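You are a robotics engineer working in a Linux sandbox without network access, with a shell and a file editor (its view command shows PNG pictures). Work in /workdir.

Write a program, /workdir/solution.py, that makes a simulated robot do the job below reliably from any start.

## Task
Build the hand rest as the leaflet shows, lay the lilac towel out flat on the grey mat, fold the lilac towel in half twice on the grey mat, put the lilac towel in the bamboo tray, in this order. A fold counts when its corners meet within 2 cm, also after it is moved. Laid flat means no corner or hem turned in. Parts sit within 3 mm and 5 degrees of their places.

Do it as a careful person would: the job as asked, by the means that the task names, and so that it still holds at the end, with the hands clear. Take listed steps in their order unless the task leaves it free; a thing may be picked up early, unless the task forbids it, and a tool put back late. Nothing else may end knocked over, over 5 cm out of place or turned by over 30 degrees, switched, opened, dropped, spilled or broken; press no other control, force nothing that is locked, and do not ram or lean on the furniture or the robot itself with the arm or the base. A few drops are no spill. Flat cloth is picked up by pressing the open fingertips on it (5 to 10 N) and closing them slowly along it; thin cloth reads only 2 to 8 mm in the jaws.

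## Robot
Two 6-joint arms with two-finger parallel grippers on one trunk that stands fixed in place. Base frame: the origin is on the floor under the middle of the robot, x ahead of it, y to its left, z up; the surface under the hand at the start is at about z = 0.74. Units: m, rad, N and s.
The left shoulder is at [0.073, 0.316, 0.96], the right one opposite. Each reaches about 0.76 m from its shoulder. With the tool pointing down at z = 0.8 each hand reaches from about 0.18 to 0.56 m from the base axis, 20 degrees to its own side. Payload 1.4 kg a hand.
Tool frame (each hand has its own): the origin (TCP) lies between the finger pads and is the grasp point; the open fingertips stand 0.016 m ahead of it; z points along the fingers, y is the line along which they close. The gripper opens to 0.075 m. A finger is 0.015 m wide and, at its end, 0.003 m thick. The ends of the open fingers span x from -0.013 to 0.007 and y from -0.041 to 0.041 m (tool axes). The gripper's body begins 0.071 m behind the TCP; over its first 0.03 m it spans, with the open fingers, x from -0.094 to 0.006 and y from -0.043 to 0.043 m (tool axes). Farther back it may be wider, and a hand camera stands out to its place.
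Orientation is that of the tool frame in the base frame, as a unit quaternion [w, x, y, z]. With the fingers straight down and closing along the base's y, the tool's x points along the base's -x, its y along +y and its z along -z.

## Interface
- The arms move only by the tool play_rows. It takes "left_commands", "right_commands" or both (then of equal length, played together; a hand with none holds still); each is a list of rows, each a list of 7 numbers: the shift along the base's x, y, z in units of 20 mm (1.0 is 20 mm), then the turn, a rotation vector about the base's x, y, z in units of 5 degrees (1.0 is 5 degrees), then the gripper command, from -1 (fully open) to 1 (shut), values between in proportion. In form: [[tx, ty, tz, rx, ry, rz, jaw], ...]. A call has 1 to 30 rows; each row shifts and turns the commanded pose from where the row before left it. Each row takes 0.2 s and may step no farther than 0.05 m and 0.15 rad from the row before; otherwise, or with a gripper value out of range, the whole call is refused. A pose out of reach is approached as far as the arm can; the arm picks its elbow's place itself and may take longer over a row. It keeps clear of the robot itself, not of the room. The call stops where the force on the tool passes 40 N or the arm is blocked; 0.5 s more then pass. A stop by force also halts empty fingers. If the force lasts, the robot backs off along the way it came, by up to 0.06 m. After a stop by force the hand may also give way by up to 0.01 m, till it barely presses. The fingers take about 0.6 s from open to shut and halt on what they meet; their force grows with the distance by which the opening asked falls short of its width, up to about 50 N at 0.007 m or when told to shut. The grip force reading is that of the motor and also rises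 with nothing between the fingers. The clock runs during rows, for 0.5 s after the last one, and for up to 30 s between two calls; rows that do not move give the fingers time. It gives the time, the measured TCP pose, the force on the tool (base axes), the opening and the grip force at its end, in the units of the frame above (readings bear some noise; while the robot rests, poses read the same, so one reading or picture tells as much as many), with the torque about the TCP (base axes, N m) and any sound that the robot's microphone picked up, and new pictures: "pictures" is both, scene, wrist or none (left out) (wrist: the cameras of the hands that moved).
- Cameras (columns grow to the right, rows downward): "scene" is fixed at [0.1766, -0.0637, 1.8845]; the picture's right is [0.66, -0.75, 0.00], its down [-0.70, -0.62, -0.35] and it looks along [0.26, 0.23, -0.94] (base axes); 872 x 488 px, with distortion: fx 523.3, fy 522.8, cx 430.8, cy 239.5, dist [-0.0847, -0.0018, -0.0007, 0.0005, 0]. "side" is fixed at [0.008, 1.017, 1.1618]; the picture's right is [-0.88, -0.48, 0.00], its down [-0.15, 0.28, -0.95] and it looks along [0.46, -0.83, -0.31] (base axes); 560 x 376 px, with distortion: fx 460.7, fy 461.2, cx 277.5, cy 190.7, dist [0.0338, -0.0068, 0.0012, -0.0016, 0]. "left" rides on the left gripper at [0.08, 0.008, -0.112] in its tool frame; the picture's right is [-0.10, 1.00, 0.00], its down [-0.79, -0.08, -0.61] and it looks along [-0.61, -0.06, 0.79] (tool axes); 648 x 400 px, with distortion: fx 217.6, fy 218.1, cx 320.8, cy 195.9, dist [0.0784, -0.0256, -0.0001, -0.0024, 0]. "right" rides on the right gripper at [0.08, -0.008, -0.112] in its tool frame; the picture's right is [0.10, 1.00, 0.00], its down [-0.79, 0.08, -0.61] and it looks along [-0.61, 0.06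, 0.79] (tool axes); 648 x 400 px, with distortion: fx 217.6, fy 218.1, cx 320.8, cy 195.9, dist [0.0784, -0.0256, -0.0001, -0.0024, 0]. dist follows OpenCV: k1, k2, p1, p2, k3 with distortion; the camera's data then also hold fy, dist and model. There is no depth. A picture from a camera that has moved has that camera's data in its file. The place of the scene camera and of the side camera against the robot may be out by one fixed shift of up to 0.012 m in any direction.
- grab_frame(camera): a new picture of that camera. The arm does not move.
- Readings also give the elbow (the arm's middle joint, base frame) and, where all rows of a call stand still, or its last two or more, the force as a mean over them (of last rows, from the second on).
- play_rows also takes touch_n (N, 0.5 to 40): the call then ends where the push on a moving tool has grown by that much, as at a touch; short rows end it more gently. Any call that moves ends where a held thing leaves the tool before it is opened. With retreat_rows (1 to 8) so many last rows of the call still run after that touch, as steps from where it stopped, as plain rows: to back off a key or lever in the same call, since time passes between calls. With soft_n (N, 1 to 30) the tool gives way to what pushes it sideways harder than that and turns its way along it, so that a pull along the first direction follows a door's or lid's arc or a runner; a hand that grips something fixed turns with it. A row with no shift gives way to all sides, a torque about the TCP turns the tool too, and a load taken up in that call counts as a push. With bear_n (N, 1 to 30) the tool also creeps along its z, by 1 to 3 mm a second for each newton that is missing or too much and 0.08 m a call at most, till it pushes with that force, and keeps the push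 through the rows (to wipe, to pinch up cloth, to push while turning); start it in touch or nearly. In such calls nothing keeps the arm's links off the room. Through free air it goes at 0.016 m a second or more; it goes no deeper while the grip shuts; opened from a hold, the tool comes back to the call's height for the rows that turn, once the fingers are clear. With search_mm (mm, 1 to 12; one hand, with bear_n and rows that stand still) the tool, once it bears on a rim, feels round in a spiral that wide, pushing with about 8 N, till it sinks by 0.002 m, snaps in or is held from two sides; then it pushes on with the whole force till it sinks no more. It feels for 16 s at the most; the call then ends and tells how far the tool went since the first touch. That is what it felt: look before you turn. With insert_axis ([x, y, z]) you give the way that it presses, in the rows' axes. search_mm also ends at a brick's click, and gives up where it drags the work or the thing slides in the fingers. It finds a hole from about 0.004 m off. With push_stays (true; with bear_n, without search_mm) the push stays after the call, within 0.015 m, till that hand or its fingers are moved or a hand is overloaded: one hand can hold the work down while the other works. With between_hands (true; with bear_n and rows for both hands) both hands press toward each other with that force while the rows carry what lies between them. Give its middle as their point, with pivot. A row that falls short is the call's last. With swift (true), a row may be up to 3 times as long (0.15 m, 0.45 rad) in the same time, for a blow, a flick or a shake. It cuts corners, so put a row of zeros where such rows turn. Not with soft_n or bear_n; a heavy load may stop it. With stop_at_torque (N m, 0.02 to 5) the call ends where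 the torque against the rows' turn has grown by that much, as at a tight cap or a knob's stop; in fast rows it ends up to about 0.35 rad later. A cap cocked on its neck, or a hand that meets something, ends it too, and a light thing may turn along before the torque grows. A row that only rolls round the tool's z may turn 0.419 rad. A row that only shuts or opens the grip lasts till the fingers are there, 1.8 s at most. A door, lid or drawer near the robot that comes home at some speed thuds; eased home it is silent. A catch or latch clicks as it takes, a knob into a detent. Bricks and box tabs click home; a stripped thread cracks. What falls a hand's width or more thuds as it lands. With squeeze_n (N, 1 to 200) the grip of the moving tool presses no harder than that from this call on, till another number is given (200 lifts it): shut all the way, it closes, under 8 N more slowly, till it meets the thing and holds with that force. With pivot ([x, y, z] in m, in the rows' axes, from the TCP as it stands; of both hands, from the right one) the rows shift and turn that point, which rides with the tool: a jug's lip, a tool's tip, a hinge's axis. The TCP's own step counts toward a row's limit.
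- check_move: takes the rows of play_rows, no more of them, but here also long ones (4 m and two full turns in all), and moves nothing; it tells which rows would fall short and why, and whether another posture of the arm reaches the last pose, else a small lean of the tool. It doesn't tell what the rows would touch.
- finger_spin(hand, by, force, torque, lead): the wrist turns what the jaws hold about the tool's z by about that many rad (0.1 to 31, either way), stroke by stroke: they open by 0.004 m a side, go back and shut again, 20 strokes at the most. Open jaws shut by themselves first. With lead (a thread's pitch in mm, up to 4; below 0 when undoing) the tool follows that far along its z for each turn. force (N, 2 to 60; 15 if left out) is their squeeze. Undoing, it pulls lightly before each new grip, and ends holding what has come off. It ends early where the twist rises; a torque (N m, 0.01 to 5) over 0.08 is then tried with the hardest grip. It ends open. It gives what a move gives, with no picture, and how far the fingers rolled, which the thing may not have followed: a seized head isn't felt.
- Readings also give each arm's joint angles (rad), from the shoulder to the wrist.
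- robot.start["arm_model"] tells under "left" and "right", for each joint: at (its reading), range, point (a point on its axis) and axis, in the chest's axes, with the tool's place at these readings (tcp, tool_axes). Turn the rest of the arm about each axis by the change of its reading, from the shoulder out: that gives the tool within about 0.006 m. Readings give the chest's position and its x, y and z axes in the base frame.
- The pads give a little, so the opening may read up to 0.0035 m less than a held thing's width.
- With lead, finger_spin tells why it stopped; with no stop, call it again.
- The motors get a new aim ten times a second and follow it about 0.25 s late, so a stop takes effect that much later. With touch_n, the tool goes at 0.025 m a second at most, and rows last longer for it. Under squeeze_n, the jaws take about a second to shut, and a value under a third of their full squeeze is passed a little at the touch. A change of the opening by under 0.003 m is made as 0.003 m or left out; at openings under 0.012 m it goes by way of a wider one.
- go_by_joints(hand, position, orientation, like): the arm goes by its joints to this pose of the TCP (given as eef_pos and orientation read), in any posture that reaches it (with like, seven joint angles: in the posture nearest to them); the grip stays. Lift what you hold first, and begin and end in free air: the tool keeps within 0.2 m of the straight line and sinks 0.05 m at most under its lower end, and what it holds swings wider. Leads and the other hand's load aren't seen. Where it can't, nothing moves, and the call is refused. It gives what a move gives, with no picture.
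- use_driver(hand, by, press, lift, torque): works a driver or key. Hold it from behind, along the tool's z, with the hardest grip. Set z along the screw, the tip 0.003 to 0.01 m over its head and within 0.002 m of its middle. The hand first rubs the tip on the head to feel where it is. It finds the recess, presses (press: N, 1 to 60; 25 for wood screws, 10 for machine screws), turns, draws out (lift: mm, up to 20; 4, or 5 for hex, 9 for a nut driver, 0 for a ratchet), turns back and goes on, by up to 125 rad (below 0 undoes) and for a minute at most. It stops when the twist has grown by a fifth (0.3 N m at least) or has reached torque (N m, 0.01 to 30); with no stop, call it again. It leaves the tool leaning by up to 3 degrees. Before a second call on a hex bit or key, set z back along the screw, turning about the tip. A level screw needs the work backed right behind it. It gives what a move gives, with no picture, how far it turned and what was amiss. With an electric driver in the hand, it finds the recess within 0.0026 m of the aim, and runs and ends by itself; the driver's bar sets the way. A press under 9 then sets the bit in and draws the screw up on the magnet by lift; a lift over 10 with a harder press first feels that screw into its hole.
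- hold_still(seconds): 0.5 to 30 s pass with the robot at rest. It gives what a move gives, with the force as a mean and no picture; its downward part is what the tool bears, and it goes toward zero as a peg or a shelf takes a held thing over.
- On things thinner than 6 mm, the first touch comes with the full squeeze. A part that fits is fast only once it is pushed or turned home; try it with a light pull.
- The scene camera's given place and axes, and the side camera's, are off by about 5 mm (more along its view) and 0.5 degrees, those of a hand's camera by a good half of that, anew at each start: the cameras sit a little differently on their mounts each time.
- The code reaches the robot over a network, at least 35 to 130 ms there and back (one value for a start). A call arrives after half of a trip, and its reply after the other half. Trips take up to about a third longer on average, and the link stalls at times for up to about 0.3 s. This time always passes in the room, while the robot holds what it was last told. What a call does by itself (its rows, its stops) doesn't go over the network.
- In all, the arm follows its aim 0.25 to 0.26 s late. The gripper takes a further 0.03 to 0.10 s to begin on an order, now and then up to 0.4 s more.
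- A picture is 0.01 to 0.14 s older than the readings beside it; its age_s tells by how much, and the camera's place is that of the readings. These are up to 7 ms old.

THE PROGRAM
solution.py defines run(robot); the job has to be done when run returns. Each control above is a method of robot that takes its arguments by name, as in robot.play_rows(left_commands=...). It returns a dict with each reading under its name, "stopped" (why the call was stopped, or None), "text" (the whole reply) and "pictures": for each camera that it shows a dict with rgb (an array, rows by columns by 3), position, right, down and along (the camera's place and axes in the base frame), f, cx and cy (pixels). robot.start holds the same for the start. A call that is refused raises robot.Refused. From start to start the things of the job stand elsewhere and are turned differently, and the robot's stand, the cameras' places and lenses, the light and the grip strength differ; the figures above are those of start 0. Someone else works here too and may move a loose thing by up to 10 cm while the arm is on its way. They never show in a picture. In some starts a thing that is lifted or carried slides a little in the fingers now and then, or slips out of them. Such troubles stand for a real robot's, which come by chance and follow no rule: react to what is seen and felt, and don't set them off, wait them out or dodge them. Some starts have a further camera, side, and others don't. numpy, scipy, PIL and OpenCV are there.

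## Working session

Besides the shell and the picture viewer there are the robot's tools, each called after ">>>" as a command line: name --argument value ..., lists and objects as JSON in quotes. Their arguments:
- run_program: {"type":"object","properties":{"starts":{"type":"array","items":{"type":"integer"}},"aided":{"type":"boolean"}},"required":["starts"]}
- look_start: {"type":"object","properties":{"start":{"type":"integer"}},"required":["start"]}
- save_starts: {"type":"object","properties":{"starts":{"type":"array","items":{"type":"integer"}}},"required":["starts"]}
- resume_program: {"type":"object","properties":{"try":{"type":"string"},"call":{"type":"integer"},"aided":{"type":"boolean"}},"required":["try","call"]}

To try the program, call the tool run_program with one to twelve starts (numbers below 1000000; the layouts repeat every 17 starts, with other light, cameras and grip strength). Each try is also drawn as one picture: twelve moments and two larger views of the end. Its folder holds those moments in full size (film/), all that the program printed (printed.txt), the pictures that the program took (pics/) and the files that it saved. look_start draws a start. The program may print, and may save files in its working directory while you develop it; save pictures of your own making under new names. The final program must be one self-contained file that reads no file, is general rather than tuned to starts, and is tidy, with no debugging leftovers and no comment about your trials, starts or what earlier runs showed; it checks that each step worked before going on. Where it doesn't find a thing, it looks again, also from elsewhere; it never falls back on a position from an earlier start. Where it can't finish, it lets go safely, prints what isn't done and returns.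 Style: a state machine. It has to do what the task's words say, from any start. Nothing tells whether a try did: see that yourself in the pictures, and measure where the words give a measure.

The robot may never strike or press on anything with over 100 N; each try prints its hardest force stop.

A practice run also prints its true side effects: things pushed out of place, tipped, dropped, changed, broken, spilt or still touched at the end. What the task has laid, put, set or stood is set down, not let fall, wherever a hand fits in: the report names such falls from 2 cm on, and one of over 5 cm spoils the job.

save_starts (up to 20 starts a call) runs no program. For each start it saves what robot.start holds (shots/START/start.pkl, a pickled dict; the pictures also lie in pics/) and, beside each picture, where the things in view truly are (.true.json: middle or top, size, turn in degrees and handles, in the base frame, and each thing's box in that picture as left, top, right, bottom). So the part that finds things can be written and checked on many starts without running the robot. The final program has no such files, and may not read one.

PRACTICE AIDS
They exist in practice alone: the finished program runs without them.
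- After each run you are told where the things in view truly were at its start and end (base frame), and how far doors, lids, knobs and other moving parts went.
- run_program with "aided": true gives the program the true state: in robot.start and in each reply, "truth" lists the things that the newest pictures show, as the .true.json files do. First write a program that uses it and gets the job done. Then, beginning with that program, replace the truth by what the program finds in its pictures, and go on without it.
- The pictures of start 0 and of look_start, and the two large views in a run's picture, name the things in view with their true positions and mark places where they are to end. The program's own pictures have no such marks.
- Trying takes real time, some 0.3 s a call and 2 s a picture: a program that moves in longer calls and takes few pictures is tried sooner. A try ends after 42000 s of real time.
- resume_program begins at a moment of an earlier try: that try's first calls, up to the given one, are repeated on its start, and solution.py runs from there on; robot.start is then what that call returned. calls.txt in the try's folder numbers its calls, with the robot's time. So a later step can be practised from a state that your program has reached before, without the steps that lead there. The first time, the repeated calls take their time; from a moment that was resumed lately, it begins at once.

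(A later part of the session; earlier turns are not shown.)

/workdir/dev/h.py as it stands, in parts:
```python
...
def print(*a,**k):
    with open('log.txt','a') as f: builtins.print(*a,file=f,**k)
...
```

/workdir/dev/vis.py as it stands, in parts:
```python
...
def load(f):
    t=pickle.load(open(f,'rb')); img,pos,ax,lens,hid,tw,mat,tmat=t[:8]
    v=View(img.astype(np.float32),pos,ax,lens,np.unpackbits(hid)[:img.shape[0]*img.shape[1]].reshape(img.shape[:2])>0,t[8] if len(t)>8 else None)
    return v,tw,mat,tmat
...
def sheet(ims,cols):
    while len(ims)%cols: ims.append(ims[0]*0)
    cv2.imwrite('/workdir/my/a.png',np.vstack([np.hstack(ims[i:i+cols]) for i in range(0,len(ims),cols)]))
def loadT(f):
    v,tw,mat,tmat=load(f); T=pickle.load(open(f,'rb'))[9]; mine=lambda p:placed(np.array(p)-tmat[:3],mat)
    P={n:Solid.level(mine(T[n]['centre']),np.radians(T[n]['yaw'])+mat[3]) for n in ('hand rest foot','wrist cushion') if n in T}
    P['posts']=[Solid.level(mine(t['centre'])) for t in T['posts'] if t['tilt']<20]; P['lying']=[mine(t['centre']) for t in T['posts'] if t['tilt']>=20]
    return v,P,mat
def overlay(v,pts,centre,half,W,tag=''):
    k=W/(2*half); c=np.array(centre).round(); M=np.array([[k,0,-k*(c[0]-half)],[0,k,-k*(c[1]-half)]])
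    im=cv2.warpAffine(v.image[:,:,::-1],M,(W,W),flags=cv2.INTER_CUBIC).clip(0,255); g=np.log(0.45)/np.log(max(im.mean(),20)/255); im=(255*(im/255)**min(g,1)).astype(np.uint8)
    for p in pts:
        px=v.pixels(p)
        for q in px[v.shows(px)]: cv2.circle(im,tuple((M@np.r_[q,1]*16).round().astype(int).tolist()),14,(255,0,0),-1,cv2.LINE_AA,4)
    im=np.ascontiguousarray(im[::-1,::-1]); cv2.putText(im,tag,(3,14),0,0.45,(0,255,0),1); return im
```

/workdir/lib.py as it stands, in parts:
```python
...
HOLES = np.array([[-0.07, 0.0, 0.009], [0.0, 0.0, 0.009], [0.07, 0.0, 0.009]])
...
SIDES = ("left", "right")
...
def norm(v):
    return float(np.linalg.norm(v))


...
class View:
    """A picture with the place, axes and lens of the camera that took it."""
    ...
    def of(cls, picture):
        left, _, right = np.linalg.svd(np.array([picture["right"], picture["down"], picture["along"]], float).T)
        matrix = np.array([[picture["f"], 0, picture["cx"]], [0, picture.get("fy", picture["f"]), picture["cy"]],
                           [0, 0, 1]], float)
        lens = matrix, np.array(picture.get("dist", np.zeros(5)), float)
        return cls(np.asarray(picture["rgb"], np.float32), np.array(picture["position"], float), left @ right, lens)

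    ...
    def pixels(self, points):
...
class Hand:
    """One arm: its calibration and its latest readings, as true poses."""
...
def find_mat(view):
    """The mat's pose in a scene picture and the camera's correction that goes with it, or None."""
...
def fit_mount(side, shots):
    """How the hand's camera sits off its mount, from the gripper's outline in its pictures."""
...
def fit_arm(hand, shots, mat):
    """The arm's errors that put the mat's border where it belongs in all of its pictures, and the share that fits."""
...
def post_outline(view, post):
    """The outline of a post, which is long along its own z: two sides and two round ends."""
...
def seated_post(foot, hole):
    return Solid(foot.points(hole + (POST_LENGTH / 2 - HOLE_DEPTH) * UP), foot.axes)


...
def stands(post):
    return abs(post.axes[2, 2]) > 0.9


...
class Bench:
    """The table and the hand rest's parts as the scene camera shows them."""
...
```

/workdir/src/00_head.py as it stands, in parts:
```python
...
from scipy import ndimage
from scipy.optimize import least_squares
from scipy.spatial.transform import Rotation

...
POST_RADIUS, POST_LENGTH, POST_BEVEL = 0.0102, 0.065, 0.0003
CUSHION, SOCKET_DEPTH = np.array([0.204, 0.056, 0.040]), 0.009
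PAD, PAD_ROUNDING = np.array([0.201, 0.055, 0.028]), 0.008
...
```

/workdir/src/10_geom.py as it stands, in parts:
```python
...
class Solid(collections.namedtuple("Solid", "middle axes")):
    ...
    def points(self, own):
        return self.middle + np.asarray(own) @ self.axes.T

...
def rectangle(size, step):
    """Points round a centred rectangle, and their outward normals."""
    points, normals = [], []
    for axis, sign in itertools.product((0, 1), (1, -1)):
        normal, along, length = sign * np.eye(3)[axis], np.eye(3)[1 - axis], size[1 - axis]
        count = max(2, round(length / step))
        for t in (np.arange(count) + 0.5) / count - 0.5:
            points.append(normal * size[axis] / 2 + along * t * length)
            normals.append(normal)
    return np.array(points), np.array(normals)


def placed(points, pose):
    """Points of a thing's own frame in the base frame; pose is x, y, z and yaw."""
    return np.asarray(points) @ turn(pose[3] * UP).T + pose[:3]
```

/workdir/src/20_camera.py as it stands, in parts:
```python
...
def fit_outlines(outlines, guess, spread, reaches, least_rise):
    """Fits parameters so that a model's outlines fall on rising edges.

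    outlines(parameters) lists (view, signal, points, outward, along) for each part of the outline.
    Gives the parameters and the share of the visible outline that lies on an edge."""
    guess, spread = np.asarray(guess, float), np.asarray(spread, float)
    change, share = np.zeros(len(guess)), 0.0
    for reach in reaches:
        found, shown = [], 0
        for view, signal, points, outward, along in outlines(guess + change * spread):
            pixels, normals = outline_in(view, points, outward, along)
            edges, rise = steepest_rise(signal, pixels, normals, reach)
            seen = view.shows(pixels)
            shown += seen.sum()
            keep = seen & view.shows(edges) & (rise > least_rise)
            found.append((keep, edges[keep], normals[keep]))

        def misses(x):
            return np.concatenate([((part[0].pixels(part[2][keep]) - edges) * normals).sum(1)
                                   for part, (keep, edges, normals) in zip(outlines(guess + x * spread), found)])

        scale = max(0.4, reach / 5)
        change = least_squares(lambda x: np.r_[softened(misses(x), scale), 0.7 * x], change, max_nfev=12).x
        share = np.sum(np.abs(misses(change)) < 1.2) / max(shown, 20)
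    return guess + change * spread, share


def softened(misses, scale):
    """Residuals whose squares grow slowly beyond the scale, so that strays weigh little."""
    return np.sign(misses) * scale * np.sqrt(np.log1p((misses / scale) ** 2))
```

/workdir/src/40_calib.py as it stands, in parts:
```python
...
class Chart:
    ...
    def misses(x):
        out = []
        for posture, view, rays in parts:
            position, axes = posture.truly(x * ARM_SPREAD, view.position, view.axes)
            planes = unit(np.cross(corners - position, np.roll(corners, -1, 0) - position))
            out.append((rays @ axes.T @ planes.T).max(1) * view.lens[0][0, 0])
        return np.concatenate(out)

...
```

```bash
cd /workdir && cat src/40_calib.py dev/h.py dev/p.py dev/a3.py dev/s_a.py dev/s_c.py dev/vis.py
```

```text
# ---------------------------------------------------------------------------------------------
# Calibration on the mat
# ---------------------------------------------------------------------------------------------

# Where a hand looks at the mat from: offset from its middle (for the left hand), yaw and tilt.
MAT_VIEWS = [(-0.08, 0.10, 0.24, 0.0, -0.3), (-0.08, -0.05, 0.12, -0.9, 0.0), (-0.12, 0.0, 0.20, -1.4, -0.2),
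             (0.05, 0.12, 0.12, 0.0, 0.1), (0.05, 0.0, 0.14, 0.3, 0.45), (-0.05, 0.05, 0.12, 1.0, 0.0),
             (0.0, 0.15, 0.20, 1.4, -0.1), (-0.05, 0.15, 0.11, -0.4, -0.3)]
SCENE_SPREAD = np.array([0.008, 0.008, 0.015, 0.009, 0.009, 0.009])


class Chart:
    """A level patch of the base frame as a grid of cells; columns run along x, rows along y."""

    def __init__(self, low, high, cell):
        self.low, self.cell = np.array(low[:2], float), cell
        columns, rows = np.ceil((np.array(high[:2]) - self.low) / cell).astype(int)
        self.shape = rows, columns
        self.points = self.low + cell * np.stack(np.meshgrid(np.arange(columns), np.arange(rows)), -1)

    @classmethod
    def around(cls, middle, half, cell):
        return cls(np.asarray(middle)[:2] - half, np.asarray(middle)[:2] + half, cell)

    def cells(self, points):
        return (np.asarray(points)[..., :2] - self.low) / self.cell

    def place(self, cells):
        return self.low + self.cell * np.asarray(cells, float)

    def under(self, points):
        """The cells within the convex hull of the points."""
        hull = cv2.convexHull(self.cells(points).round().astype(np.int32))
        return cv2.fillConvexPoly(np.zeros(self.shape, np.uint8), hull, 1) > 0

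    def drawn(self, view, z, image=None):
        """The picture laid onto this patch at height z, and which cells it shows."""
        pixels = view.pixels(np.dstack([self.points, np.full(self.shape, z)])).astype(np.float32)
        image = view.image if image is None else image.astype(np.float32)
        drawn = cv2.remap(image, pixels[..., 0], pixels[..., 1], cv2.INTER_LINEAR, borderMode=cv2.BORDER_REPLICATE)
        return drawn, view.shows(pixels)

    def best_rectangle(self, signal, size, band, yaws):
        """Where the signal is highest just inside such a rectangle against just outside: score, place, yaw."""
        reach = int(norm(size[:2]) / 2 / self.cell + band / self.cell) + 2
        grid = self.cell * np.stack(np.meshgrid(*[np.arange(-reach, reach + 1)] * 2), -1)
        best = -np.inf, None, None
        for yaw in yaws:
            beyond = (np.abs(grid @ turn(yaw * UP)[:2, :2]) - np.array(size[:2]) / 2).max(-1)
            inner, outer = (beyond < 0) & (beyond > -band), (beyond > 0) & (beyond < band)
            kernel = (inner / inner.sum() - outer / outer.sum()).astype(np.float32)
            score = cv2.filter2D(signal.astype(np.float32), -1, kernel, borderType=cv2.BORDER_REPLICATE)
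            cell = np.unravel_index(np.argmax(score), score.shape)
            best = max(best, (float(score[cell]), self.points[cell], float(yaw)), key=lambda found: found[0])
        return best


def warmth(image):
    return (image[..., 0] - image[..., 2]) / (image[..., 0] + image[..., 2] + 10)


def mat_signal(view):
    """Rises from the grey mat to the wooden table."""
    image = blur(view.image, 1.0)
    return (image[..., 0] - image[..., 2]) / np.median(image[~view.hidden])


def flat_outline(size, pose, step):
    """Points, outward normals and tangents of a level rectangle."""
    points, outward = rectangle(size, step)
    outward = outward @ turn(pose[3] * UP).T
    return placed(points, pose), outward, np.cross(UP, outward)


def find_mat(view):
    """The mat's pose in a scene picture and the camera's correction that goes with it, or None."""
    chart = Chart((0.05, -0.6), (0.95, 0.6), 0.005)
    image, _ = chart.drawn(view, MAT_Z, blur(view.image, 1.0))
    cool = -np.clip(warmth(image), -0.15, 0.3)
    _, middle, yaw = chart.best_rectangle(cool, MAT_SIZE, 0.02, np.radians(np.arange(-44, 46, 2)))
    signal = mat_signal(view)
    pose, _ = fit_outlines(lambda x: [(view, signal, *flat_outline(MAT_SIZE, x, 0.005))],
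                           [*middle, MAT_Z, yaw], [0.02, 0.02, 1e-6, 0.05], (6, 4), 0.03)
    outline = flat_outline(MAT_SIZE, pose, 0.005)
    change, share = fit_outlines(lambda x: [(view.nudged(x), signal, *outline)], np.zeros(6), SCENE_SPREAD,
                                 (4, 2), 0.03)
    return (pose, change) if share > 0.55 else None


def fit_mount(side, shots):
    """How the hand's camera sits off its mount, from the gripper's outline in its pictures."""
    poses = [(read_pose(reply, side), view) for view, reply in shots]
    position = np.mean([axes.T @ (view.position - tcp) for (tcp, axes), view in poses], 0)
    axes = Rotation.from_matrix([axes.T @ view.axes for (_, axes), view in poses]).mean().as_matrix()
    view = shots[0][0].standing(position, axes)
    signal = blur(np.log(10 + np.percentile([shot.image.mean(2) for shot, _ in shots], 75, axis=0)), 0.7)
    mirror = np.array([1.0, SIGN[side], 1.0])
    points = np.linspace(GRIPPER_EDGES[:, 0], GRIPPER_EDGES[:, 1], 12, axis=1).reshape(-1, 3) * mirror
    along = np.repeat(unit(GRIPPER_EDGES[:, 1] - GRIPPER_EDGES[:, 0]), 12, 0) * mirror
    outward = SIGN[side] * unit(np.cross(along, points - position))
    fits = [fit_outlines(lambda x: [(view.nudged(x), signal, points, outward, along)], [0, 0, depth, 0, 0, 0],
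                         MOUNT_SPREAD, (20, 12, 8, 4, 2), 0.03) for depth in (0.0, -0.007, 0.007)]
    first = max(fits, key=lambda fit: fit[1])[0]
    return fit_outlines(lambda x: [(view.nudged(x), signal, points, outward, along)], first * [1, 1, 1, 0, 0, 0],
                        MOUNT_SPREAD, (4, 2), 0.03)


def mat_border(view, mat):
    """Pixels on edges that have the mat's grey on one side and the table's wood on the other."""
    inside = view.pixels(placed(np.dstack(np.meshgrid(*[np.linspace(-0.14, 0.14, 15)] * 2, 0.0)).reshape(-1, 3), mat))
    inside = inside[view.shows(inside)]
    if len(inside) < 10:
        return np.zeros((0, 2))
    image = blur(view.image, 1.0)
    image /= np.median(sample(image, inside), 0) + 1
    signal = image[..., 0] - image[..., 2]
    slope = np.dstack([cv2.Sobel(signal, -1, 1, 0), cv2.Sobel(signal, -1, 0, 1)]) / 8
    pixels = np.argwhere(np.linalg.norm(slope, axis=2) > 0.05)[:, ::-1]
    normals = unit(slope[pixels[:, 1], pixels[:, 0]])
    edges, rise = steepest_rise(signal, pixels, normals, 1)
    grey, wood = sample(image, edges - 4 * normals), sample(image, edges + 4 * normals)
    keep = (rise > 0) & (np.linalg.norm(edges - pixels, axis=1) < 0.5) & view.shows(edges, 5)
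    keep &= (np.abs(np.log(grey.mean(1) + 1e-3)) < 0.4) & (np.ptp(grey, axis=1) < 0.15 * grey.mean(1))
    keep &= (wood[:, 0] > 1.4 * wood[:, 2]) & (2 * wood[:, 1] > 0.97 * (wood[:, 0] + wood[:, 2]))
    keep &= wood.mean(1) > 1.05 * grey.mean(1)
    local = (view.on_level(edges, MAT_Z) - mat[:3]) @ turn(mat[3] * UP)
    keep &= np.abs((np.abs(local[:, :2]) - np.array(MAT_SIZE) / 2).max(1)) < 0.08
    return edges[keep]


def fit_arm(hand, shots, mat):
    """The arm's errors that put the mat's border where it belongs in all of its pictures, and the share that fits."""
    corners = placed(np.array([[1, 1, 0], [-1, 1, 0], [-1, -1, 0], [1, -1, 0]]) * [*MAT_SIZE, 0] / 2, mat)
    parts = []
    for raw, reply in shots:
        border = mat_border(hand.corrected(raw, reply), mat)
        if len(border) > 30:
            view = raw.nudged(hand.mount)
            rays = view.rays(border[np.linspace(0, len(border) - 1, 150).astype(int)]) @ view.axes
            parts.append((Posture(hand.side, *read_pose(reply, hand.side)), view, rays))
    if len(parts) < 4:
        return hand.errors, 0.0

    def misses(x):
        out = []
        for posture, view, rays in parts:
            position, axes = posture.truly(x * ARM_SPREAD, view.position, view.axes)
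            planes = unit(np.cross(corners - position, np.roll(corners, -1, 0) - position))
            out.append((rays @ axes.T @ planes.T).max(1) * view.lens[0][0, 0])
        return np.concatenate(out)

    x = hand.errors / ARM_SPREAD
    for scale in (12, 4, 1.5, 0.7):
        x = least_squares(lambda x: np.r_[softened(misses(x), scale), 1.5 * x], x, max_nfev=12).x
    return x * ARM_SPREAD, float(np.mean(np.abs(misses(x)) < 1.5))
import os, pickle, time
np.set_printoptions(precision=3, suppress=True, linewidth=200)
import builtins
def print(*a,**k):
    with open('log.txt','a') as f: builtins.print(*a,file=f,**k)
START=int(os.getcwd().split('start')[-1].split('_')[0]) if 'start' in os.getcwd() else -1
class Spy:
    """counts calls, keeps truth"""
    def __init__(s,robot): s.r=robot; s.start=robot.start; s.Refused=robot.Refused; s.n=0; s.truth={}; s.note(robot.start); s.t=0
    def note(s,rep):
        for t in rep.get('truth') or []:
            if t['name']!='gold post': s.truth[t['name']]=t
        ps=[t for t in rep.get('truth') or [] if t['name']=='gold post']
        s.truth['posts']=ps
        s.t=rep.get('time',getattr(s,'t',0))
    def __getattr__(s,k):
        def f(**kw):
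            rep=getattr(s.r,k)(**kw); s.n+=1; s.note(rep)
            open('texts.txt','a').write(f"--- {s.n} {k} { {a:(len(b) if a.endswith('commands') else b) for a,b in kw.items()} }\n{rep.get('text','')[:1500]}\n")
            if 'out of reach' in rep.get('text',''): print('   !!',s.n,[l[:170] for l in rep['text'].split('\n') if 'out of reach' in l])
            return rep
        return f
class Dev:
    def __init__(s,robot,park=True):
        s.spy=Spy(robot); s.rig=rig=Rig(s.spy); s.t0=time.time(); s.k=0; rig.note=s.note; rig.log=s.log
        for h in rig.hands.values():
            if h.width<0.07: h.opening=0.0 if h.width<0.02 else h.width
        f=f'/workdir/my/cal_{START}.pkl'
        if os.path.exists(f):
            s.mat,rig.scene_change,c,s.tmat,rig.greys=pickle.load(open(f,'rb'))
            for a in SIDES: rig.hands[a].errors,rig.hands[a].mount=c[a]
            if park: rig.park()
            return
        s.tmat=np.r_[s.spy.truth['grey mat']['top'],0]
        rig.park(); v=rig.scene(); s.mat,rig.scene_change=find_mat(v); rig.greys['scene']=mat_colour([v.nudged(rig.scene_change)],s.mat)
        for h in rig.hands.values():
            sg=SIGN[h.side]; shots=[]
            for dx,dy,dz,yaw,tilt in MAT_VIEWS:
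                p=s.mat[:3]+[dx,sg*dy,dz]; yw=azimuth(h.side,p)+sg*yaw; tl=h.least_tilt(p,yw,tilt,0.75)
                if tl is None: continue
                R=tool_axes(yw,tl,azimuth(h.side,p))
                rig.follow({h.side:h.swing(p,R)}); shots.append((rig.grab(h.side),rig.reply))
            rig.park(h); h.mount,s1=fit_mount(h.side,shots); h.errors,s2=fit_arm(h,shots,s.mat); rig.greys[h.side]=mat_colour([h.corrected(*x) for x in shots],s.mat)
        pickle.dump((s.mat,rig.scene_change,{a:(rig.hands[a].errors,rig.hands[a].mount) for a in SIDES},s.tmat,rig.greys),open(f,'wb'))
    def mine(s,p): return placed(np.array(p)-s.tmat[:3],s.mat)
    def corners(s): return s.mine(s.spy.truth['lilac towel']['own_corners'])
    def say(s,tag,*hands):
        t=s.spy.truth.get('lilac towel',{})
        print(f'[{s.spy.n} t={s.spy.t} real={time.time()-s.t0:.0f}]',tag,(s.rig.reply['stopped'] or '')[:75],'OOR' if 'out of reach' in s.rig.reply['text'] else '',*[f"{h.side[0]} p={(h.fingertips*1000).round().astype(int)} w={h.width*1000:.1f} f={h.force.round().astype(int)}" for h in hands])
    def towel(s,tag=''):
        t=s.spy.truth['lilac towel']; c=s.corners()
        print('   towel',tag,'open',t['lies_open'],'top',t['top_z'],(c*1000).round().astype(int).tolist(),'sides',(np.linalg.norm(c-np.roll(c,-1,0),axis=1)*1000).round())
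    def snap(s,tag,*cams):
        for c in cams:
            v=s.rig.hands[c].look() if c in SIDES else s.rig.scene() if c=='scene' else s.rig.grab(c)
            s.k+=1; cv2.imwrite(f's{s.k:02d}_{tag}_{c}.png',v.image[:,:,::-1].astype(np.uint8))
            pickle.dump((v.image.astype(np.uint8),v.position,v.axes,v.lens,np.packbits(v.hidden),s.spy.truth.get('lilac towel'),s.mat,s.tmat,v.grey,dict(s.spy.truth)),open(f's{s.k:02d}_{tag}_{c}.pkl','wb'))
        return v
    def log(s,*a):
        def f(x):
            if isinstance(x,Plan): return f'plan(from {f(x.thing)} to {f(x.goal)} lift {x.lift} cost {x.grip.cost:.2f} w {x.grip.width})'
            if isinstance(x,Solid): return f"<{' '.join('%.1f'%v for v in x.middle*1000)} | {' '.join('%.1f'%v for v in np.degrees(turn_between(np.eye(3),x.axes)))}>"
            if isinstance(x,np.ndarray): return str((x*1000).round(1))
            return f'{x:.4g}' if isinstance(x,float) else str(x)
        print(f'[{s.spy.n}]',*map(f,a))
    def note(s,tag,*more):
        hs=[h for h in s.rig.hands.values() if h.opening==0 or h in more]
        s.snap(tag,*[h.side for h in hs]); s.say(tag,*hs)
    def survey(s,tag):
        s.rig.park(); v=s.snap(tag,'scene'); o=Outline.find(v,Chart(s.mat[:2]+[-0.3,-0.65],s.mat[:2]+[0.3,0.3],0.002)); s.towel(f'{tag} area {o.area/TOWEL**2:.2f}'); return o
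def variant():
    n=0
    while True:
        try: os.mkdir(f'/workdir/my/var/{n}'); return n
        except FileExistsError: n+=1
def tpose(d,name):
    t=d.spy.truth[name]; return np.r_[d.mine(t['centre']),np.radians(t['yaw'])+d.mat[3]]
def tposts(d): return [d.mine(t['centre']) for t in d.spy.truth['posts']]
def settle(h,p,R,tries=4,tol=0.0005,log=True):
    es=[]
    for k in range(tries):
        r=h.move(p,R); e=h.position-p; es.append((e*1000).round(1).tolist()+[round(np.degrees(norm(turn_between(h.axes,R))),1)])
        if norm(e)<tol or r: break
    if log: print('   settle',es)
def parts(d,tag=''):
    T=d.spy.truth; m=lambda t:' '.join('%d'%round(v) for v in d.mine(t['centre'])*1000)
    print('     T',tag,*[f"{n[-7:]}({m(T[n])} y{T[n]['yaw']:.0f} t{T[n]['tilt']})" for n in ('hand rest foot','wrist cushion') if n in T],*[f"({m(t)} t{t['tilt']})" for t in T['posts']])
def run(robot):
    d=Dev(robot); rig=d.rig; h=rig.left; note=rig.note; moves=0
    def nt(tag,*m): note(tag,*m); parts(d)
    rig.note=nt
    for step in range(12):
        rig.park(); b=Bench(d.snap('b','scene'),d.mat); print('CALL',d.spy.n,b.filled,[int(stands(p)) for p in b.posts]); parts(d)
        try:
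            free=not any(b.filled) and moves<4
            if free and cushion_is_in_the_way(h,b): shelve_cushion(h,b)
            elif free and (plan:=plan_foot(h,b)): moves+=1; move_foot(h,plan)
            elif not all(b.filled):
                p=min(b.posts,key=lambda p:norm(p.middle-b.foot.middle))
                (fit_one_post if stands(p) else stand_post_up)(h,b,p)
            else:
                fit_the_cushion(h,b); rig.park(); d.snap('end','scene'); parts(d,'END'); return
        except Trouble as e:
            print('TROUBLE',e); d.snap('trouble','left'); d.say('',h)
import sys,re,glob,numpy as np
for d in sorted(glob.glob(f'/workdir/runs/{sys.argv[1]}_start*'),key=lambda s:int(s.split('start')[-1])):
    out=[]; L=open(d+'/log.txt').read().split('\n')
    for i,l in enumerate(L):
        if m:=re.match(r'\[\d+\] rim (\S+)',l): out.append('R%.0f'%(float(m[1])*1000))
        elif m:=re.match(r'\[\d+\] pressed (\S+)',l): out.append('%.0f'%(float(m[1])*1000))
        elif l.startswith('TROUBLE'): out.append('['+l[12:]+']')
        elif m:=re.match(r'\[\d+\] cushion <(\S+) (\S+) \S+ \| \S+ \S+ (\S+)> (\S+)',l):
            t=[re.search(r'cushion\((\d+) (\d+) \d+ y(\S+)',x) for x in L[i:i+4]]; t=[x for x in t if x]
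            if t: out.append('C(%.0f,%.0f,y%.0f s%.2f)'%(float(m[1])-int(t[0][1]),float(m[2])-int(t[0][2]),(float(m[3])-float(t[0][3])+90)%180-90,float(m[4])))
        elif 'stood' in l: out.append('STOOD')
    print(d.split('start')[-1],' '.join(out)[:420])
import sys,re,glob,numpy as np
for d in sorted(glob.glob(f'/workdir/runs/{sys.argv[1]}_start*'),key=lambda s:int(s.split('start')[-1])):
    out=[];op=[]; L=open(d+'/log.txt').read().split('\n')
    for i,l in enumerate(L):
        if m:=re.match(r'\[\d+ t=.*(pressed|over) .* w=(\S+)',l):
            f=re.search(r'foot\((\d+) (\d+) \d+ y(\S+)',L[i+1]); 
            if not f: continue
            F=np.array([int(f[1]),int(f[2])]); a=np.arctan2(F[1]-300,F[0]-60); y=np.radians(float(f[3])); y=a+(y-a+np.pi/2)%np.pi-np.pi/2; R=np.array([[np.cos(y),-np.sin(y)],[np.sin(y),np.cos(y)]])
            if float(m[2])>40 and m[1]=='pressed':
                c=re.search(r'cushion\((\d+) (\d+) (\d+) y(\S+) t(\d+)',L[i+1]); e=(np.array([int(c[1]),int(c[2])])-F)@R
                out.append('(%.0f,%.0f,y%.0f,z%s)'%(*e,(float(c[4])-float(f[3])+90)%180-90,c[3][1:]))
            elif m[1]=='pressed':
                for p in re.findall(r' \((\d+) (\d+) (\d+) t',L[i+1]):
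                    if int(p[2])>785:
                        e=(np.array([int(p[0]),int(p[1])])-F)@R; op.append('P(%.0f,%.0f)'%((e[0]+35)%70-35,e[1]))
    print(d.split('start')[-1],' '.join(op),' '.join(out[:7]))
import sys; sys.path.insert(0,'/workdir')
from lib import *
import pickle,glob,os
np.set_printoptions(precision=3,suppress=True,linewidth=200)
def load(f):
    t=pickle.load(open(f,'rb')); img,pos,ax,lens,hid,tw,mat,tmat=t[:8]
    v=View(img.astype(np.float32),pos,ax,lens,np.unpackbits(hid)[:img.shape[0]*img.shape[1]].reshape(img.shape[:2])>0,t[8] if len(t)>8 else None)
    return v,tw,mat,tmat
def show(v,ch,o,W,z=0.745,marks=(),tag=''):
    d,sh=ch.drawn(v,z); d[~sh]*=0.4; k=W/max(ch.shape)
    g=np.log(0.45)/np.log(d.mean()/255); im=cv2.resize((255*(d/255)**min(g,1)).astype(np.uint8)[:,:,::-1].transpose(1,0,2)[::-1,::-1].copy(),None,fx=k,fy=k)
    P=lambda p:tuple(int(round(x)) for x in ((np.array(ch.shape)-0.5-ch.cells(p)[::-1])*k-0.5))
    if o:
        for p in o.points[::2]: cv2.circle(im,P(p),0,(0,255,255),1)
        for c in o.corners():
            cv2.line(im,P(c.tip),P(c.tip+0.02*c.inward),(0,0,255),1); cv2.putText(im,f'{c.score*100:.0f}',P(c.tip-0.012*c.inward),0,0.45,(0,0,255),1)
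    for p in marks: cv2.circle(im,P(p),4,(0,255,0),1)
    out=np.zeros((W,W,3),np.uint8); out[:im.shape[0],:im.shape[1]]=im[:W,:W]; cv2.putText(out,tag,(3,14),0,0.45,(0,255,0),1); return out
def sheet(ims,cols):
    while len(ims)%cols: ims.append(ims[0]*0)
    cv2.imwrite('/workdir/my/a.png',np.vstack([np.hstack(ims[i:i+cols]) for i in range(0,len(ims),cols)]))
def loadT(f):
    v,tw,mat,tmat=load(f); T=pickle.load(open(f,'rb'))[9]; mine=lambda p:placed(np.array(p)-tmat[:3],mat)
    P={n:Solid.level(mine(T[n]['centre']),np.radians(T[n]['yaw'])+mat[3]) for n in ('hand rest foot','wrist cushion') if n in T}
    P['posts']=[Solid.level(mine(t['centre'])) for t in T['posts'] if t['tilt']<20]; P['lying']=[mine(t['centre']) for t in T['posts'] if t['tilt']>=20]
    return v,P,mat
def overlay(v,pts,centre,half,W,tag=''):
    k=W/(2*half); c=np.array(centre).round(); M=np.array([[k,0,-k*(c[0]-half)],[0,k,-k*(c[1]-half)]])
    im=cv2.warpAffine(v.image[:,:,::-1],M,(W,W),flags=cv2.INTER_CUBIC).clip(0,255); g=np.log(0.45)/np.log(max(im.mean(),20)/255); im=(255*(im/255)**min(g,1)).astype(np.uint8)
    for p in pts:
        px=v.pixels(p)
        for q in px[v.shows(px)]: cv2.circle(im,tuple((M@np.r_[q,1]*16).round().astype(int).tolist()),14,(255,0,0),-1,cv2.LINE_AA,4)
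    im=np.ascontiguousarray(im[::-1,::-1]); cv2.putText(im,tag,(3,14),0,0.45,(0,255,0),1); return im
```

```bash
cd /workdir && python3 - <<'E'
import re
p='src/20_camera.py'; s=open(p).read()
a=s.index("        scale = max(0.4, reach / 5)"); b=s.index("def softened")
s=s[:a]+'''        change = robust_step(misses, change, max(0.4, reach / 5), 0.7)
        share = np.sum(np.abs(misses(change)) < 1.2) / max(shown, 20)
    return guess + change * spread, share


def robust_step(misses, start, scale, pull):
    """Parameters near the start that take up the misses; strays weigh little, and all are pulled toward zero."""
    base, step = misses(start), np.zeros(len(start))
    slopes = np.array([misses(start + nudge) - base for nudge in 1e-3 * np.eye(len(start))]).T / 1e-3
    for _ in range(20):
        weighted = slopes.T / (1 + ((base + slopes @ step) / scale) ** 2)
        step = -np.linalg.solve(weighted @ slopes + pull ** 2 * np.eye(len(start)), weighted @ base + pull ** 2 * start)
    return start + step
'''
open(p,'w').write(s)
p='src/40_calib.py'; s=open(p).read()
s=s.replace('''    for scale in (12, 4, 1.5, 0.7):
        x = least_squares(lambda x: np.r_[softened(misses(x), scale), 1.5 * x], x, max_nfev=12).x''','''    for scale in (12, 12, 4, 4, 1.5, 0.7, 0.7):
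        x = robust_step(misses, x, scale, 1.5)''')
s=s.replace('''(0.0, 0.15, 0.20, 1.4, -0.1), (-0.05, 0.15, 0.11, -0.4, -0.3)]''','''(0.0, 0.15, 0.20, 1.4, -0.1), (-0.05, 0.15, 0.11, -0.4, -0.3), (-0.05, 0.36, 0.16, -1.6, 0.0),
             (-0.1, 0.42, 0.20, -1.9, -0.1)]''')
open(p,'w').write(s)
p='src/10_geom.py'; s=open(p).read()
a=s.index("    points, normals = [], []\n    for axis, sign"); b=s.index("def placed")
s=s[:a]+'''    points, normals = [], []
    for axis, sign in itertools.product((0, 1), (1, -1)):
        normal, along, length = sign * np.eye(3)[axis], np.eye(3)[1 - axis], size[1 - axis]
        count = max(2, round(length / step))
        points.append(normal * size[axis] / 2 + along * length * ((np.arange(count)[:, None] + 0.5) / count - 0.5))
        normals.append(np.tile(normal, (count, 1)))
    return np.vstack(points), np.vstack(normals)


'''+s[b:]
open(p,'w').write(s)
p='src/00_head.py'; s=open(p).read()
s=s.replace("from scipy.optimize import least_squares\n","").replace("np.array([0.204, 0.056, 0.040]), 0.009","np.array([0.204, 0.056, 0.040]), 0.011")
open(p,'w').write(s)
E
grep -n "least_squares\|softened" src/*.py; cat dev/t_ff.py dev/t_cal.py dev/t_b.py; ./build.sh; ls my | head -50
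```

```text
from vis import *
import time
from multiprocessing import Pool
def one(f):
    v,P,mat=loadT(f); ft=P['hand rest foot']
    for p in P['posts']: 
        q=fit_post(v,p,np.array([0.006,0.006,0.0001,0.004,0.004,0.03]),on_wood=False)[0] if p.middle[2]>0.79 else p
        v.hidden=v.hidden|grown(post_pixels(v,q),2)
    r=np.random.RandomState(1); t=time.time()
    fs=[fit_about(fit_foot,v,ft.nudged(np.r_[r.randn(2)*0.004,0,0,0,r.randn()*0.015])) for _ in range(3)]
    return f,np.array([x[0].middle-ft.middle for x in fs])*1000,[x[1] for x in fs],(time.time()-t)/3
F=[]
for d in sorted(glob.glob('runs/026_start*')):
    A=sorted(glob.glob(d+'/s*over*.pkl')); F+=A[:3]
with Pool(8) as p:
    for f,e,s,t in p.map(one,F): print(f[14:-14],e[0].round(1),'spread',np.ptp(e,axis=0).max().round(1),np.round(s,2),round(t,1))
import sys; sys.path[:0]=['/workdir','/workdir/dev']
from lib import *
import pickle,glob,time
np.set_printoptions(precision=1,suppress=True,linewidth=200)
class R: pass
for f in sorted(glob.glob('runs/004_start*/data.pkl')):
    D=pickle.load(open(f,'rb')); T={t['name']:t for t in D[0][3]}
    t0=time.time()
    r=find_mat(View.of(D[0][2])); tm=np.r_[T['grey mat']['top'],0]
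    print(f[9:16],'mat err',(r[0]-tm)*1000,r[1]*1000,round(time.time()-t0,1))
    for a in SIDES:
        t0=time.time()
        shots=[(View.of(d[2]),d[1]) for d in D if d[0]==a]
        h=Hand(None,a); h.mount,s1=fit_mount(a,shots); h.errors,s2=fit_arm(h,shots,tm)
        # jackknife: spread of tcp estimate at working poses
        W=[tm[:3]+[dx,SIGN[a]*dy,0.016] for dx,dy in((-0.14,0.14),(0.1,0.14),(-0.14,-0.1),(0,0))]
        W=[(p,least_tilt(a,p,azimuth(a,p))) for p in W]
        out=[]
        for sub in (shots[:-2],shots[2:]):
            h2=Hand(None,a); h2.mount=h.mount; e,_=fit_arm(h2,sub,tm); out.append([Posture(a,*w).truly(e,*w)[0] for w in W])
        print('   ',a[0],round(s1,2),round(s2,2),np.degrees(h.errors[:6]),h.errors[6:9]*1000,np.degrees(h.errors[9:11]),'halves differ',np.abs(np.array(out[0])-out[1]).max(0)*1000,round(time.time()-t0,1))
from vis import *
import time
S=pickle.load(open('/workdir/my/set.pkl','rb')); ims=[]
L=[(k,s['scene'],s['mat'],{n:Solid.level(s['truth'][n][:3],s['truth'][n][3]) for n in ('hand rest foot','wrist cushion')},s['truth']['posts']) for k,s in S.items()]
for f in sys.argv[1:] or glob.glob('/workdir/runs/021_start7/s*scene.pkl'):
    v,P,mat=loadT(f); L.append((f.split('/')[-2][:3]+os.path.basename(f)[:3],v,mat,P,[p.middle for p in P['posts']]+P['lying']))
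for k,v,mat,P,posts in L[12*(len(sys.argv)>1):]:
    t=time.time(); b=Bench(v,mat); t=time.time()-t
    e=lambda a,n:'None' if a is None else f"{((a.middle-P[n].middle)*1000).round()} {np.degrees(wrap(a.yaw-P[n].yaw,np.pi)):.1f}" if n in P else '?'
    print(k,f'{t:.1f}s foot',e(b.foot,'hand rest foot'),'cush',e(b.cushion,'wrist cushion'),[int(x) for x in b.filled],[(round(1000*min([norm(p.middle-q) for q in posts]+[9])),'S' if stands(p) else 'L') for p in b.posts])
    im=show(v,b.chart,None,400,0.74,marks=[p.middle for p in b.posts],tag=str(k))[:220]
    m=cv2.resize((b.table*100+(b.table&b.bare)*155).astype(np.uint8).T[::-1,::-1],(400,240)); ims.append(np.vstack([im[::2,::2],np.dstack([m]*3)[::2,::2]]) if 0 else np.hstack([im,cv2.resize(np.dstack([m]*3),(200,220))]))
sheet(ims,3)
1710 solution.py
a.png
cal_0.pkl
cal_1.pkl
cal_12.pkl
cal_15.pkl
cal_16.pkl
cal_3.pkl
cal_4.pkl
cal_5.pkl
cal_6.pkl
cal_7.pkl
cal_8.pkl
cal_9.pkl
grip.pkl
leaf.png
scenes0.png
scenes1.png
scenes2.png
set.pkl
sides.png
var
```

```bash
cd /workdir && cat > dev/t_cal2.py <<'E'
import sys; sys.path[:0]=['/workdir','/workdir/dev']
from lib import *
import pickle,glob,time
np.set_printoptions(precision=1,suppress=True,linewidth=200)
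for f in sorted(glob.glob('runs/004_start*/data.pkl'))[:6]:
    D=pickle.load(open(f,'rb')); T={t['name']:t for t in D[0][3]}
    t0=time.time()
    r=find_mat(View.of(D[0][2])); tm=np.r_[T['grey mat']['top'],0]
    print(f[9:16],'mat err',(r[0]-tm)*1000,r[1]*1000,round(time.time()-t0,1))
    for a in SIDES:
        t0=time.time()
        shots=[(View.of(d[2]),d[1]) for d in D if d[0]==a]
        h=Hand(None,a); h.mount,s1=fit_mount(a,shots); h.errors,s2=fit_arm(h,shots,tm)
        print('   ',a[0],round(s1,2),round(s2,2),np.degrees(h.errors[:6]),h.errors[6:9]*1000,np.degrees(h.errors[9:11]),h.mount*1000,round(time.time()-t0,1))
E
python3 dev/t_cal2.py; mkdir -p /tmp/old; cp runs/026_start0/solution.py /tmp/old/lib.py 2>/dev/null; ls runs/026_start0 | grep -v '^s[0-9]'; git status 2>/dev/null | head -3
```

```text
start0/ mat err [-2.9 -0.6 -0.   4.4] [ 6.1 -1.  -7.1  0.2 -5.2  1.4] 0.4
    l 0.97 1.0 [-0.2 -0.5 -0.7 -3.2 -0.9  3.2] [-15.5  -1.6   0.5] [ 0.2 -0. ] [ 0.5  2.6  3.4 -3.9  0.9 -0.5] 0.6
    r 0.95 1.0 [-0.8  0.1 -0.1 -2.4 -2.7 -1.2] [-8.7 -2.9 -0.1] [-0.2 -1. ] [ 4.1  2.6  4.7 -6.1  0.1 -2.1] 0.7
start1/ mat err [-7.1  4.8  0.   4.6] [-0.8 -2.4 11.5 -4.2  1.2 -0.5] 0.3
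    l 0.95 0.81 [ 0.7  0.9 -1.1  4.9  1.1 -1.7] [14.5  2.   4.8] [-0.6  0.3] [-3.7 -0.9 -1.8  1.8  1.5 -0.5] 0.5
    r 0.96 0.96 [ 0.1 -1.   0.7 -0.3  1.1  2.7] [ 1.7 -0.  -3. ] [-0.3  0. ] [ 3.   2.2 -2.2  0.2 -0.1  4.1] 0.5
start10 mat err [15.2 14.6 -0.  -0.8] [-3.8  3.9  0.3  2.5  2.4 -0.2] 0.4
    l 0.96 0.99 [ 0.1 -1.1  1.3  0.5  0.4 -2.3] [ 8.   2.2 -1. ] [ 0.5 -0.8] [-2.8  0.1  6.5 -3.6 -2.9 -6. ] 0.5
    r 0.95 1.0 [-0.4 -0.1  0.2  1.3 -1.4  1.3] [10.6 -2.8  2.2] [-0.6 -0.5] [ 2.7  3.9  3.4  5.   0.2 -1.6] 0.4
start11 mat err [-7.1 -4.  -0.   4.7] [ 7.7  7.5 -9.5  7.4 -6.5  2.6] 0.3
    l 0.96 1.0 [ 0.1  0.1 -1.8  1.2  0.5  2.2] [ 2.2  0.3 -3.1] [ 0.2 -0.2] [-1.  -1.4  4.6 -3.5  0.  -3.1] 0.4
    r 0.95 0.96 [ 0.   0.5  1.3  3.  -1.  -2. ] [19.6 -2.5  0.4] [ 0.8 -1.2] [ 0.9 -0.3 -6.1 -0.7  2.   4.3] 0.6
start15 mat err [16.2  6.1  0.   6.3] [ 1.7 -2.7 13.4 -4.8 -0.6  0.5] 0.4
    l 0.97 0.98 [-0.1 -0.8  0.7 -0.9 -0.6  4.4] [-3.4 -2.7 -0.6] [-0.2 -0. ] [-1.8 -1.5  2.8  7.6  0.2 -1.5] 1.0
    r 0.95 0.97 [-0.  -0.4  0.7  3.2 -0.5 -0.7] [17.  -1.6  0.8] [-0.2 -0. ] [-0.7  3.  -5.1  8.2  1.9  1.5] 0.8
start16 mat err [-9.1 20.8 -0.   1.1] [-4.3  4.6  0.4  3.   2.8 -0.8] 0.4
    l 0.95 0.92 [ 0.2  2.4 -0.8  4.9 -1.3 -0.2] [20.4  0.   6.5] [-1.  -1.3] [ 1.8  1.1  2.5  2.8  0.5 -3.1] 0.5
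    r 0.95 0.97 [-0.2 -0.1  0.7 -0.7 -0.9  3.9] [ 3.7 -2.1  2.2] [-0.6 -1. ] [ 1.3  0.1 -1.2  1.3 -0.8 -1.4] 0.4
calls.txt
film
film.png
log.txt
pics
printed.txt
solution.py
texts.txt
```

```bash
cd /workdir && sed "s#sys.path\[:0\]=\['/workdir','/workdir/dev'\]#sys.path[:0]=['/tmp/old']#" dev/t_cal2.py > /tmp/old/t.py && python3 /tmp/old/t.py | head -9
cat > dev/t_bench.py <<'E'
from vis import *
import time
n=0;bad=0
for f in sorted(sum([glob.glob(f'/workdir/runs/{r}_start*/s*_b_scene.pkl') for r in sys.argv[1:]],[])):
    v,P,mat=loadT(f); b=Bench(v,mat); n+=1
    ft=P.get('hand rest foot'); posts=[p.middle for p in P['posts']]+P['lying']; msg=[]
    if b.foot is None or b.cushion is None: msg.append('missing')
    else:
        if ft and norm(b.foot.middle-ft.middle)>0.006: msg.append(f'foot {(b.foot.middle-ft.middle)*1000}')
        c=P.get('wrist cushion')
        if c and norm(b.cushion.middle-c.middle)>0.006: msg.append(f'cush {(b.cushion.middle-c.middle)*1000}')
        tf=[any(norm(seated_post(b.foot,h).middle-p)<0.008 for p in posts) for h in HOLES]
        if tf!=b.filled: msg.append(f'filled {b.filled} truly {tf}')
        if len(b.posts)+sum(b.filled)!=3: msg.append('count')
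        for p in b.posts:
            e=min(norm(p.middle-q) for q in posts)
            if e>0.009: msg.append(f'post {e*1000:.0f} {stands(p)}')
    if msg: bad+=1; print(f[14:],msg)
print(bad,n)
E
python3 dev/t_bench.py 025 026
```

```text
025_start4/s10_b_scene.pkl ['filled [False, False, True] truly [False, False, False]', 'post 18 True']
025_start4/s12_b_scene.pkl ['filled [False, False, True] truly [False, False, False]', 'post 18 True']
025_start4/s14_b_scene.pkl ['filled [False, False, True] truly [False, False, False]']
025_start4/s17_b_scene.pkl ['filled [False, False, True] truly [False, False, False]', 'post 18 True']
025_start4/s19_b_scene.pkl ['filled [False, False, True] truly [False, False, False]']
025_start4/s23_b_scene.pkl ['filled [False, True, True] truly [False, True, False]']
025_start4/s26_b_scene.pkl ['filled [False, True, True] truly [False, True, False]', 'post 18 True']
025_start4/s28_b_scene.pkl ['filled [False, True, True] truly [False, True, False]', 'post 18 True']
8 135
```

```bash
cd /workdir && cat /tmp/old/t.py | head -2; cd /tmp/old && sed -i 's#runs/004#/workdir/runs/004#' t.py && python3 t.py | head -9; cd /workdir; grep -n "CALL" -A1 runs/025_start4/log.txt | head -30; cat > /tmp/z.py <<'E'
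import sys; sys.path.insert(0,'/workdir/dev')
from vis import *
ims=[]
for f in ['s10','s14','s23','s26']:
    v,P,mat=loadT(f'/workdir/runs/025_start4/{f}_b_scene.pkl'); b=Bench(v,mat)
    ims.append(overlay(v,[post_outline(v,p)[0] for p in b.posts],v.pixels(b.foot.middle),80,450,f))
sheet(ims,2)
E
python3 /tmp/z.py
```

```text
import sys; sys.path[:0]=['/tmp/old']
from lib import *
1:CALL 2 [False, False, False] [1, 1, 1]
2-     T  st foot(414 245 749 y3 t0) cushion(473 417 760 y62 t0) (261 254 772 t0) (296 402 772 t0) (238 471 772 t0)
--
7:CALL 19 [False, False, False] [1, 1, 1]
8-     T  st foot(369 551 749 y15 t0) cushion(473 417 760 y62 t0) (261 254 772 t0) (296 402 772 t0) (238 471 772 t0)
--
29:CALL 52 [False, False, True] [1, 1]
30-     T  st foot(369 551 749 y15 t0) cushion(473 417 760 y62 t0) (261 254 772 t0) (296 402 772 t0) (448 578 780 t36)
--
35:CALL 57 [False, False, True] [1, 1]
36-     T  st foot(369 551 749 y15 t0) cushion(473 417 760 y62 t0) (261 254 772 t0) (296 402 772 t0) (448 578 780 t36)
--
41:CALL 62 [False, False, True] [1, 1]
42-     T  st foot(369 551 749 y15 t0) cushion(473 417 760 y62 t0) (261 254 772 t0) (296 402 772 t0) (448 578 780 t36)
--
49:CALL 74 [False, False, True] [1, 1]
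50-     T  st foot(369 551 749 y15 t0) cushion(473 417 760 y62 t0) (261 254 772 t0) (304 401 773 t0) (448 578 780 t36)
--
55:CALL 79 [False, False, True] [1, 1]
56-     T  st foot(369 551 749 y15 t0) cushion(473 417 760 y62 t0) (261 254 772 t0) (304 401 773 t0) (448 578 780 t36)
--
68:CALL 103 [False, True, True] [1]
69-     T  st foot(369 551 749 y15 t0) cushion(473 417 760 y62 t0) (261 254 772 t0) (369 552 780 t0) (448 578 780 t36)
--
76:CALL 115 [False, True, True] [1]
77-     T  st foot(369 551 749 y15 t0) cushion(473 417 760 y62 t0) (262 252 773 t0) (369 552 780 t0) (448 578 780 t36)
--
82:CALL 120 [False, True, True] [1]
83-     T  st foot(369 551 749 y15 t0) cushion(473 417 760 y62 t0) (262 252 773 t0) (369 552 780 t0) (448 578 780 t36)
```

View /workdir/my/a.png

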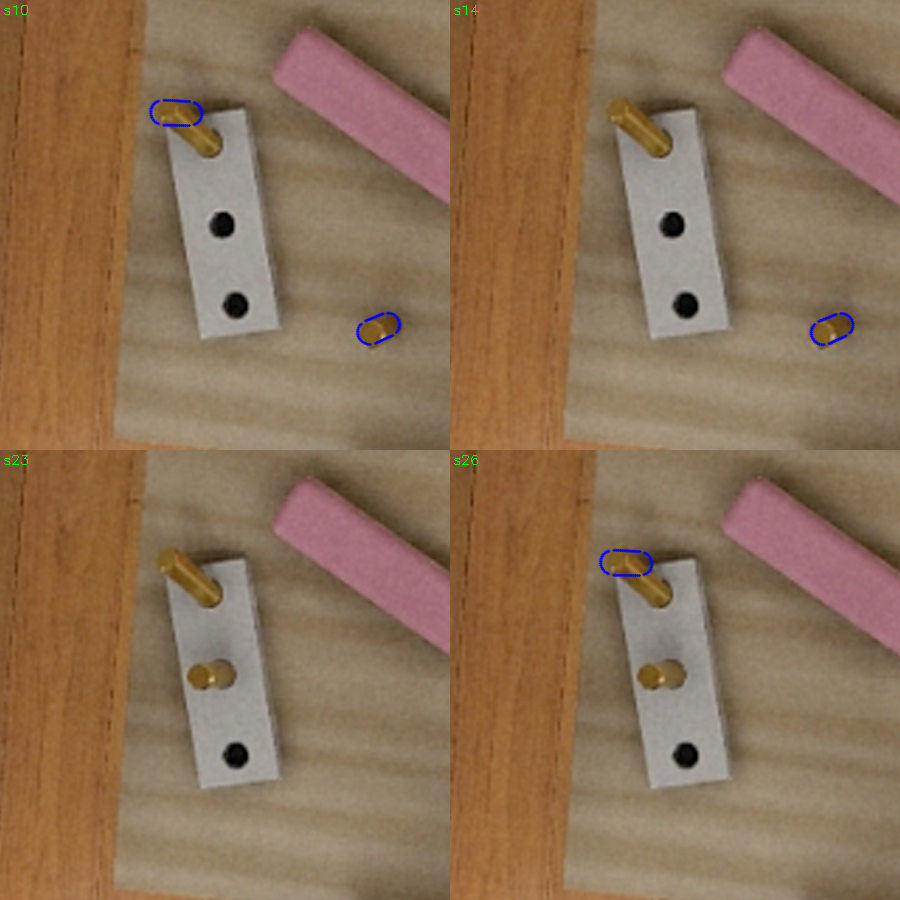

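```bash
cd /workdir; cp -r /tmp/old/lib.py /tmp/old/lib_full.py; sed -i '/^import os, pickle, time/,$d' /tmp/old/lib.py; python3 /tmp/old/t.py | head -9; sed -n 8,30p runs/025_start4/log.txt | cut -c1-220
```

```text
runs/00 mat err [-2.9 -0.6 -0.   4.4] [ 6.1 -1.  -7.1  0.2 -5.1  1.4] 0.4
    l 0.97 1.0 [-0.2 -0.5 -0.7 -3.2 -0.9  3.2] [-15.5  -1.6   0.5] [ 0.2 -0. ] [ 0.5  2.6  3.4 -3.9  0.9 -0.5] 0.9
    r 0.95 1.0 [-0.8  0.1 -0.1 -2.4 -2.7 -1.2] [-8.7 -2.9 -0.1] [-0.2 -1. ] [ 4.1  2.6  4.7 -6.1  0.1 -2.2] 1.3
runs/00 mat err [-7.1  4.8  0.   4.6] [-0.8 -2.4 11.5 -4.3  1.2 -0.5] 0.4
    l 0.95 0.83 [ 0.7  1.1 -1.4  5.   1.1 -1.7] [16.1  1.9  6.8] [-0.6  0.4] [-3.7 -0.9 -1.8  1.9  1.5 -0.5] 1.4
    r 0.96 0.96 [ 0.1 -1.   0.7 -0.3  1.1  2.7] [ 1.7 -0.  -3. ] [-0.3  0. ] [ 3.   2.2 -2.2  0.2 -0.1  4.1] 1.0
runs/00 mat err [15.2 14.6 -0.  -0.8] [-3.8  3.9  0.2  2.5  2.4 -0.2] 0.3
    l 0.96 0.99 [ 0.1 -1.1  1.3  0.5  0.4 -2.3] [ 8.   2.2 -1. ] [ 0.5 -0.8] [-2.8  0.1  6.5 -3.6 -2.9 -6. ] 0.9
    r 0.95 1.0 [-0.4 -0.1  0.2  1.3 -1.4  1.3] [10.6 -2.8  2.2] [-0.6 -0.5] [ 2.7  3.9  3.4  5.   0.2 -1.6] 1.4
     T  st foot(369 551 749 y15 t0) cushion(473 417 760 y62 t0) (261 254 772 t0) (296 402 772 t0) (238 471 772 t0)
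costs [0.04 0.04 0.02]
[21] post <241.8 474.5 772.6 | -0.0 0.1 0.0> plan(from <238.5 472.6 772.5 | 0.0 0.0 44.0> to <437.3 568.3 780.0 | 0.0 0.0 35.4> lift 0.035 cost 0.20 w 0.021)
[25 t=47.0 real=56] took   l p=[242 475 776] w=21.0 f=[0 0 0]
     T  st foot(369 551 749 y15 t0) cushion(473 417 760 y62 t0) (261 254 772 t0) (296 402 772 t0) (239 471 773 t0)
[29] over <372.8 553.0 754.8 | 0.3 -0.2 14.4> 1 <-4.1 0.1 0.0 | 0.0 0.0 0.0> 0.6757
[30 t=51.1 real=65] over   l p=[438 569 808] w=21.0 f=[-2 -1 -1]
     T  st foot(369 551 749 y15 t0) cushion(473 417 760 y62 t0) (261 254 772 t0) (296 402 772 t0) (435 567 801 t0)
[34] touched 0.008783
[35] pressed 0.00785 [0.6 0.3 7.8]
[36 t=57.7 real=74] pressed   l p=[444 573 797] w=21.0 f=[-1  0  6]
     T  st foot(369 551 749 y15 t0) cushion(473 417 760 y62 t0) (261 254 772 t0) (296 402 772 t0) (443 571 791 t1)
[38] over <370.2 553.2 756.4 | 0.4 -0.4 14.5> 1 <7.3 -0.0 -0.0 | -0.0 0.1 -0.0> 0.7353
[39 t=59.0 real=78] over   l p=[445 574 809] w=21.0 f=[-2 -2  0]
     T  st foot(369 551 749 y15 t0) cushion(473 417 760 y62 t0) (261 254 772 t0) (296 402 772 t0) (444 572 800 t0)
[44] touched 0.00715
[45] pressed 0.004985 [-1.  -0.1  5. ]
[46 t=66.4 real=90] pressed   l p=[434 569 796] w=21.0 f=[ 0 -1  6]
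     T  st foot(369 551 749 y15 t0) cushion(473 417 760 y62 t0) (261 254 772 t0) (296 402 772 t0) (432 566 791 t0)
TROUBLE the post is not in the hand
[50 t=71.0 real=94]    l p=[436 570 859] w=38.6 f=[-2 -1 -1]
CALL 52 [False, False, True] [1, 1]
     T  st foot(369 551 749 y15 t0) cushion(473 417 760 y62 t0) (261 254 772 t0) (296 402 772 t0) (448 578 780 t36)
```

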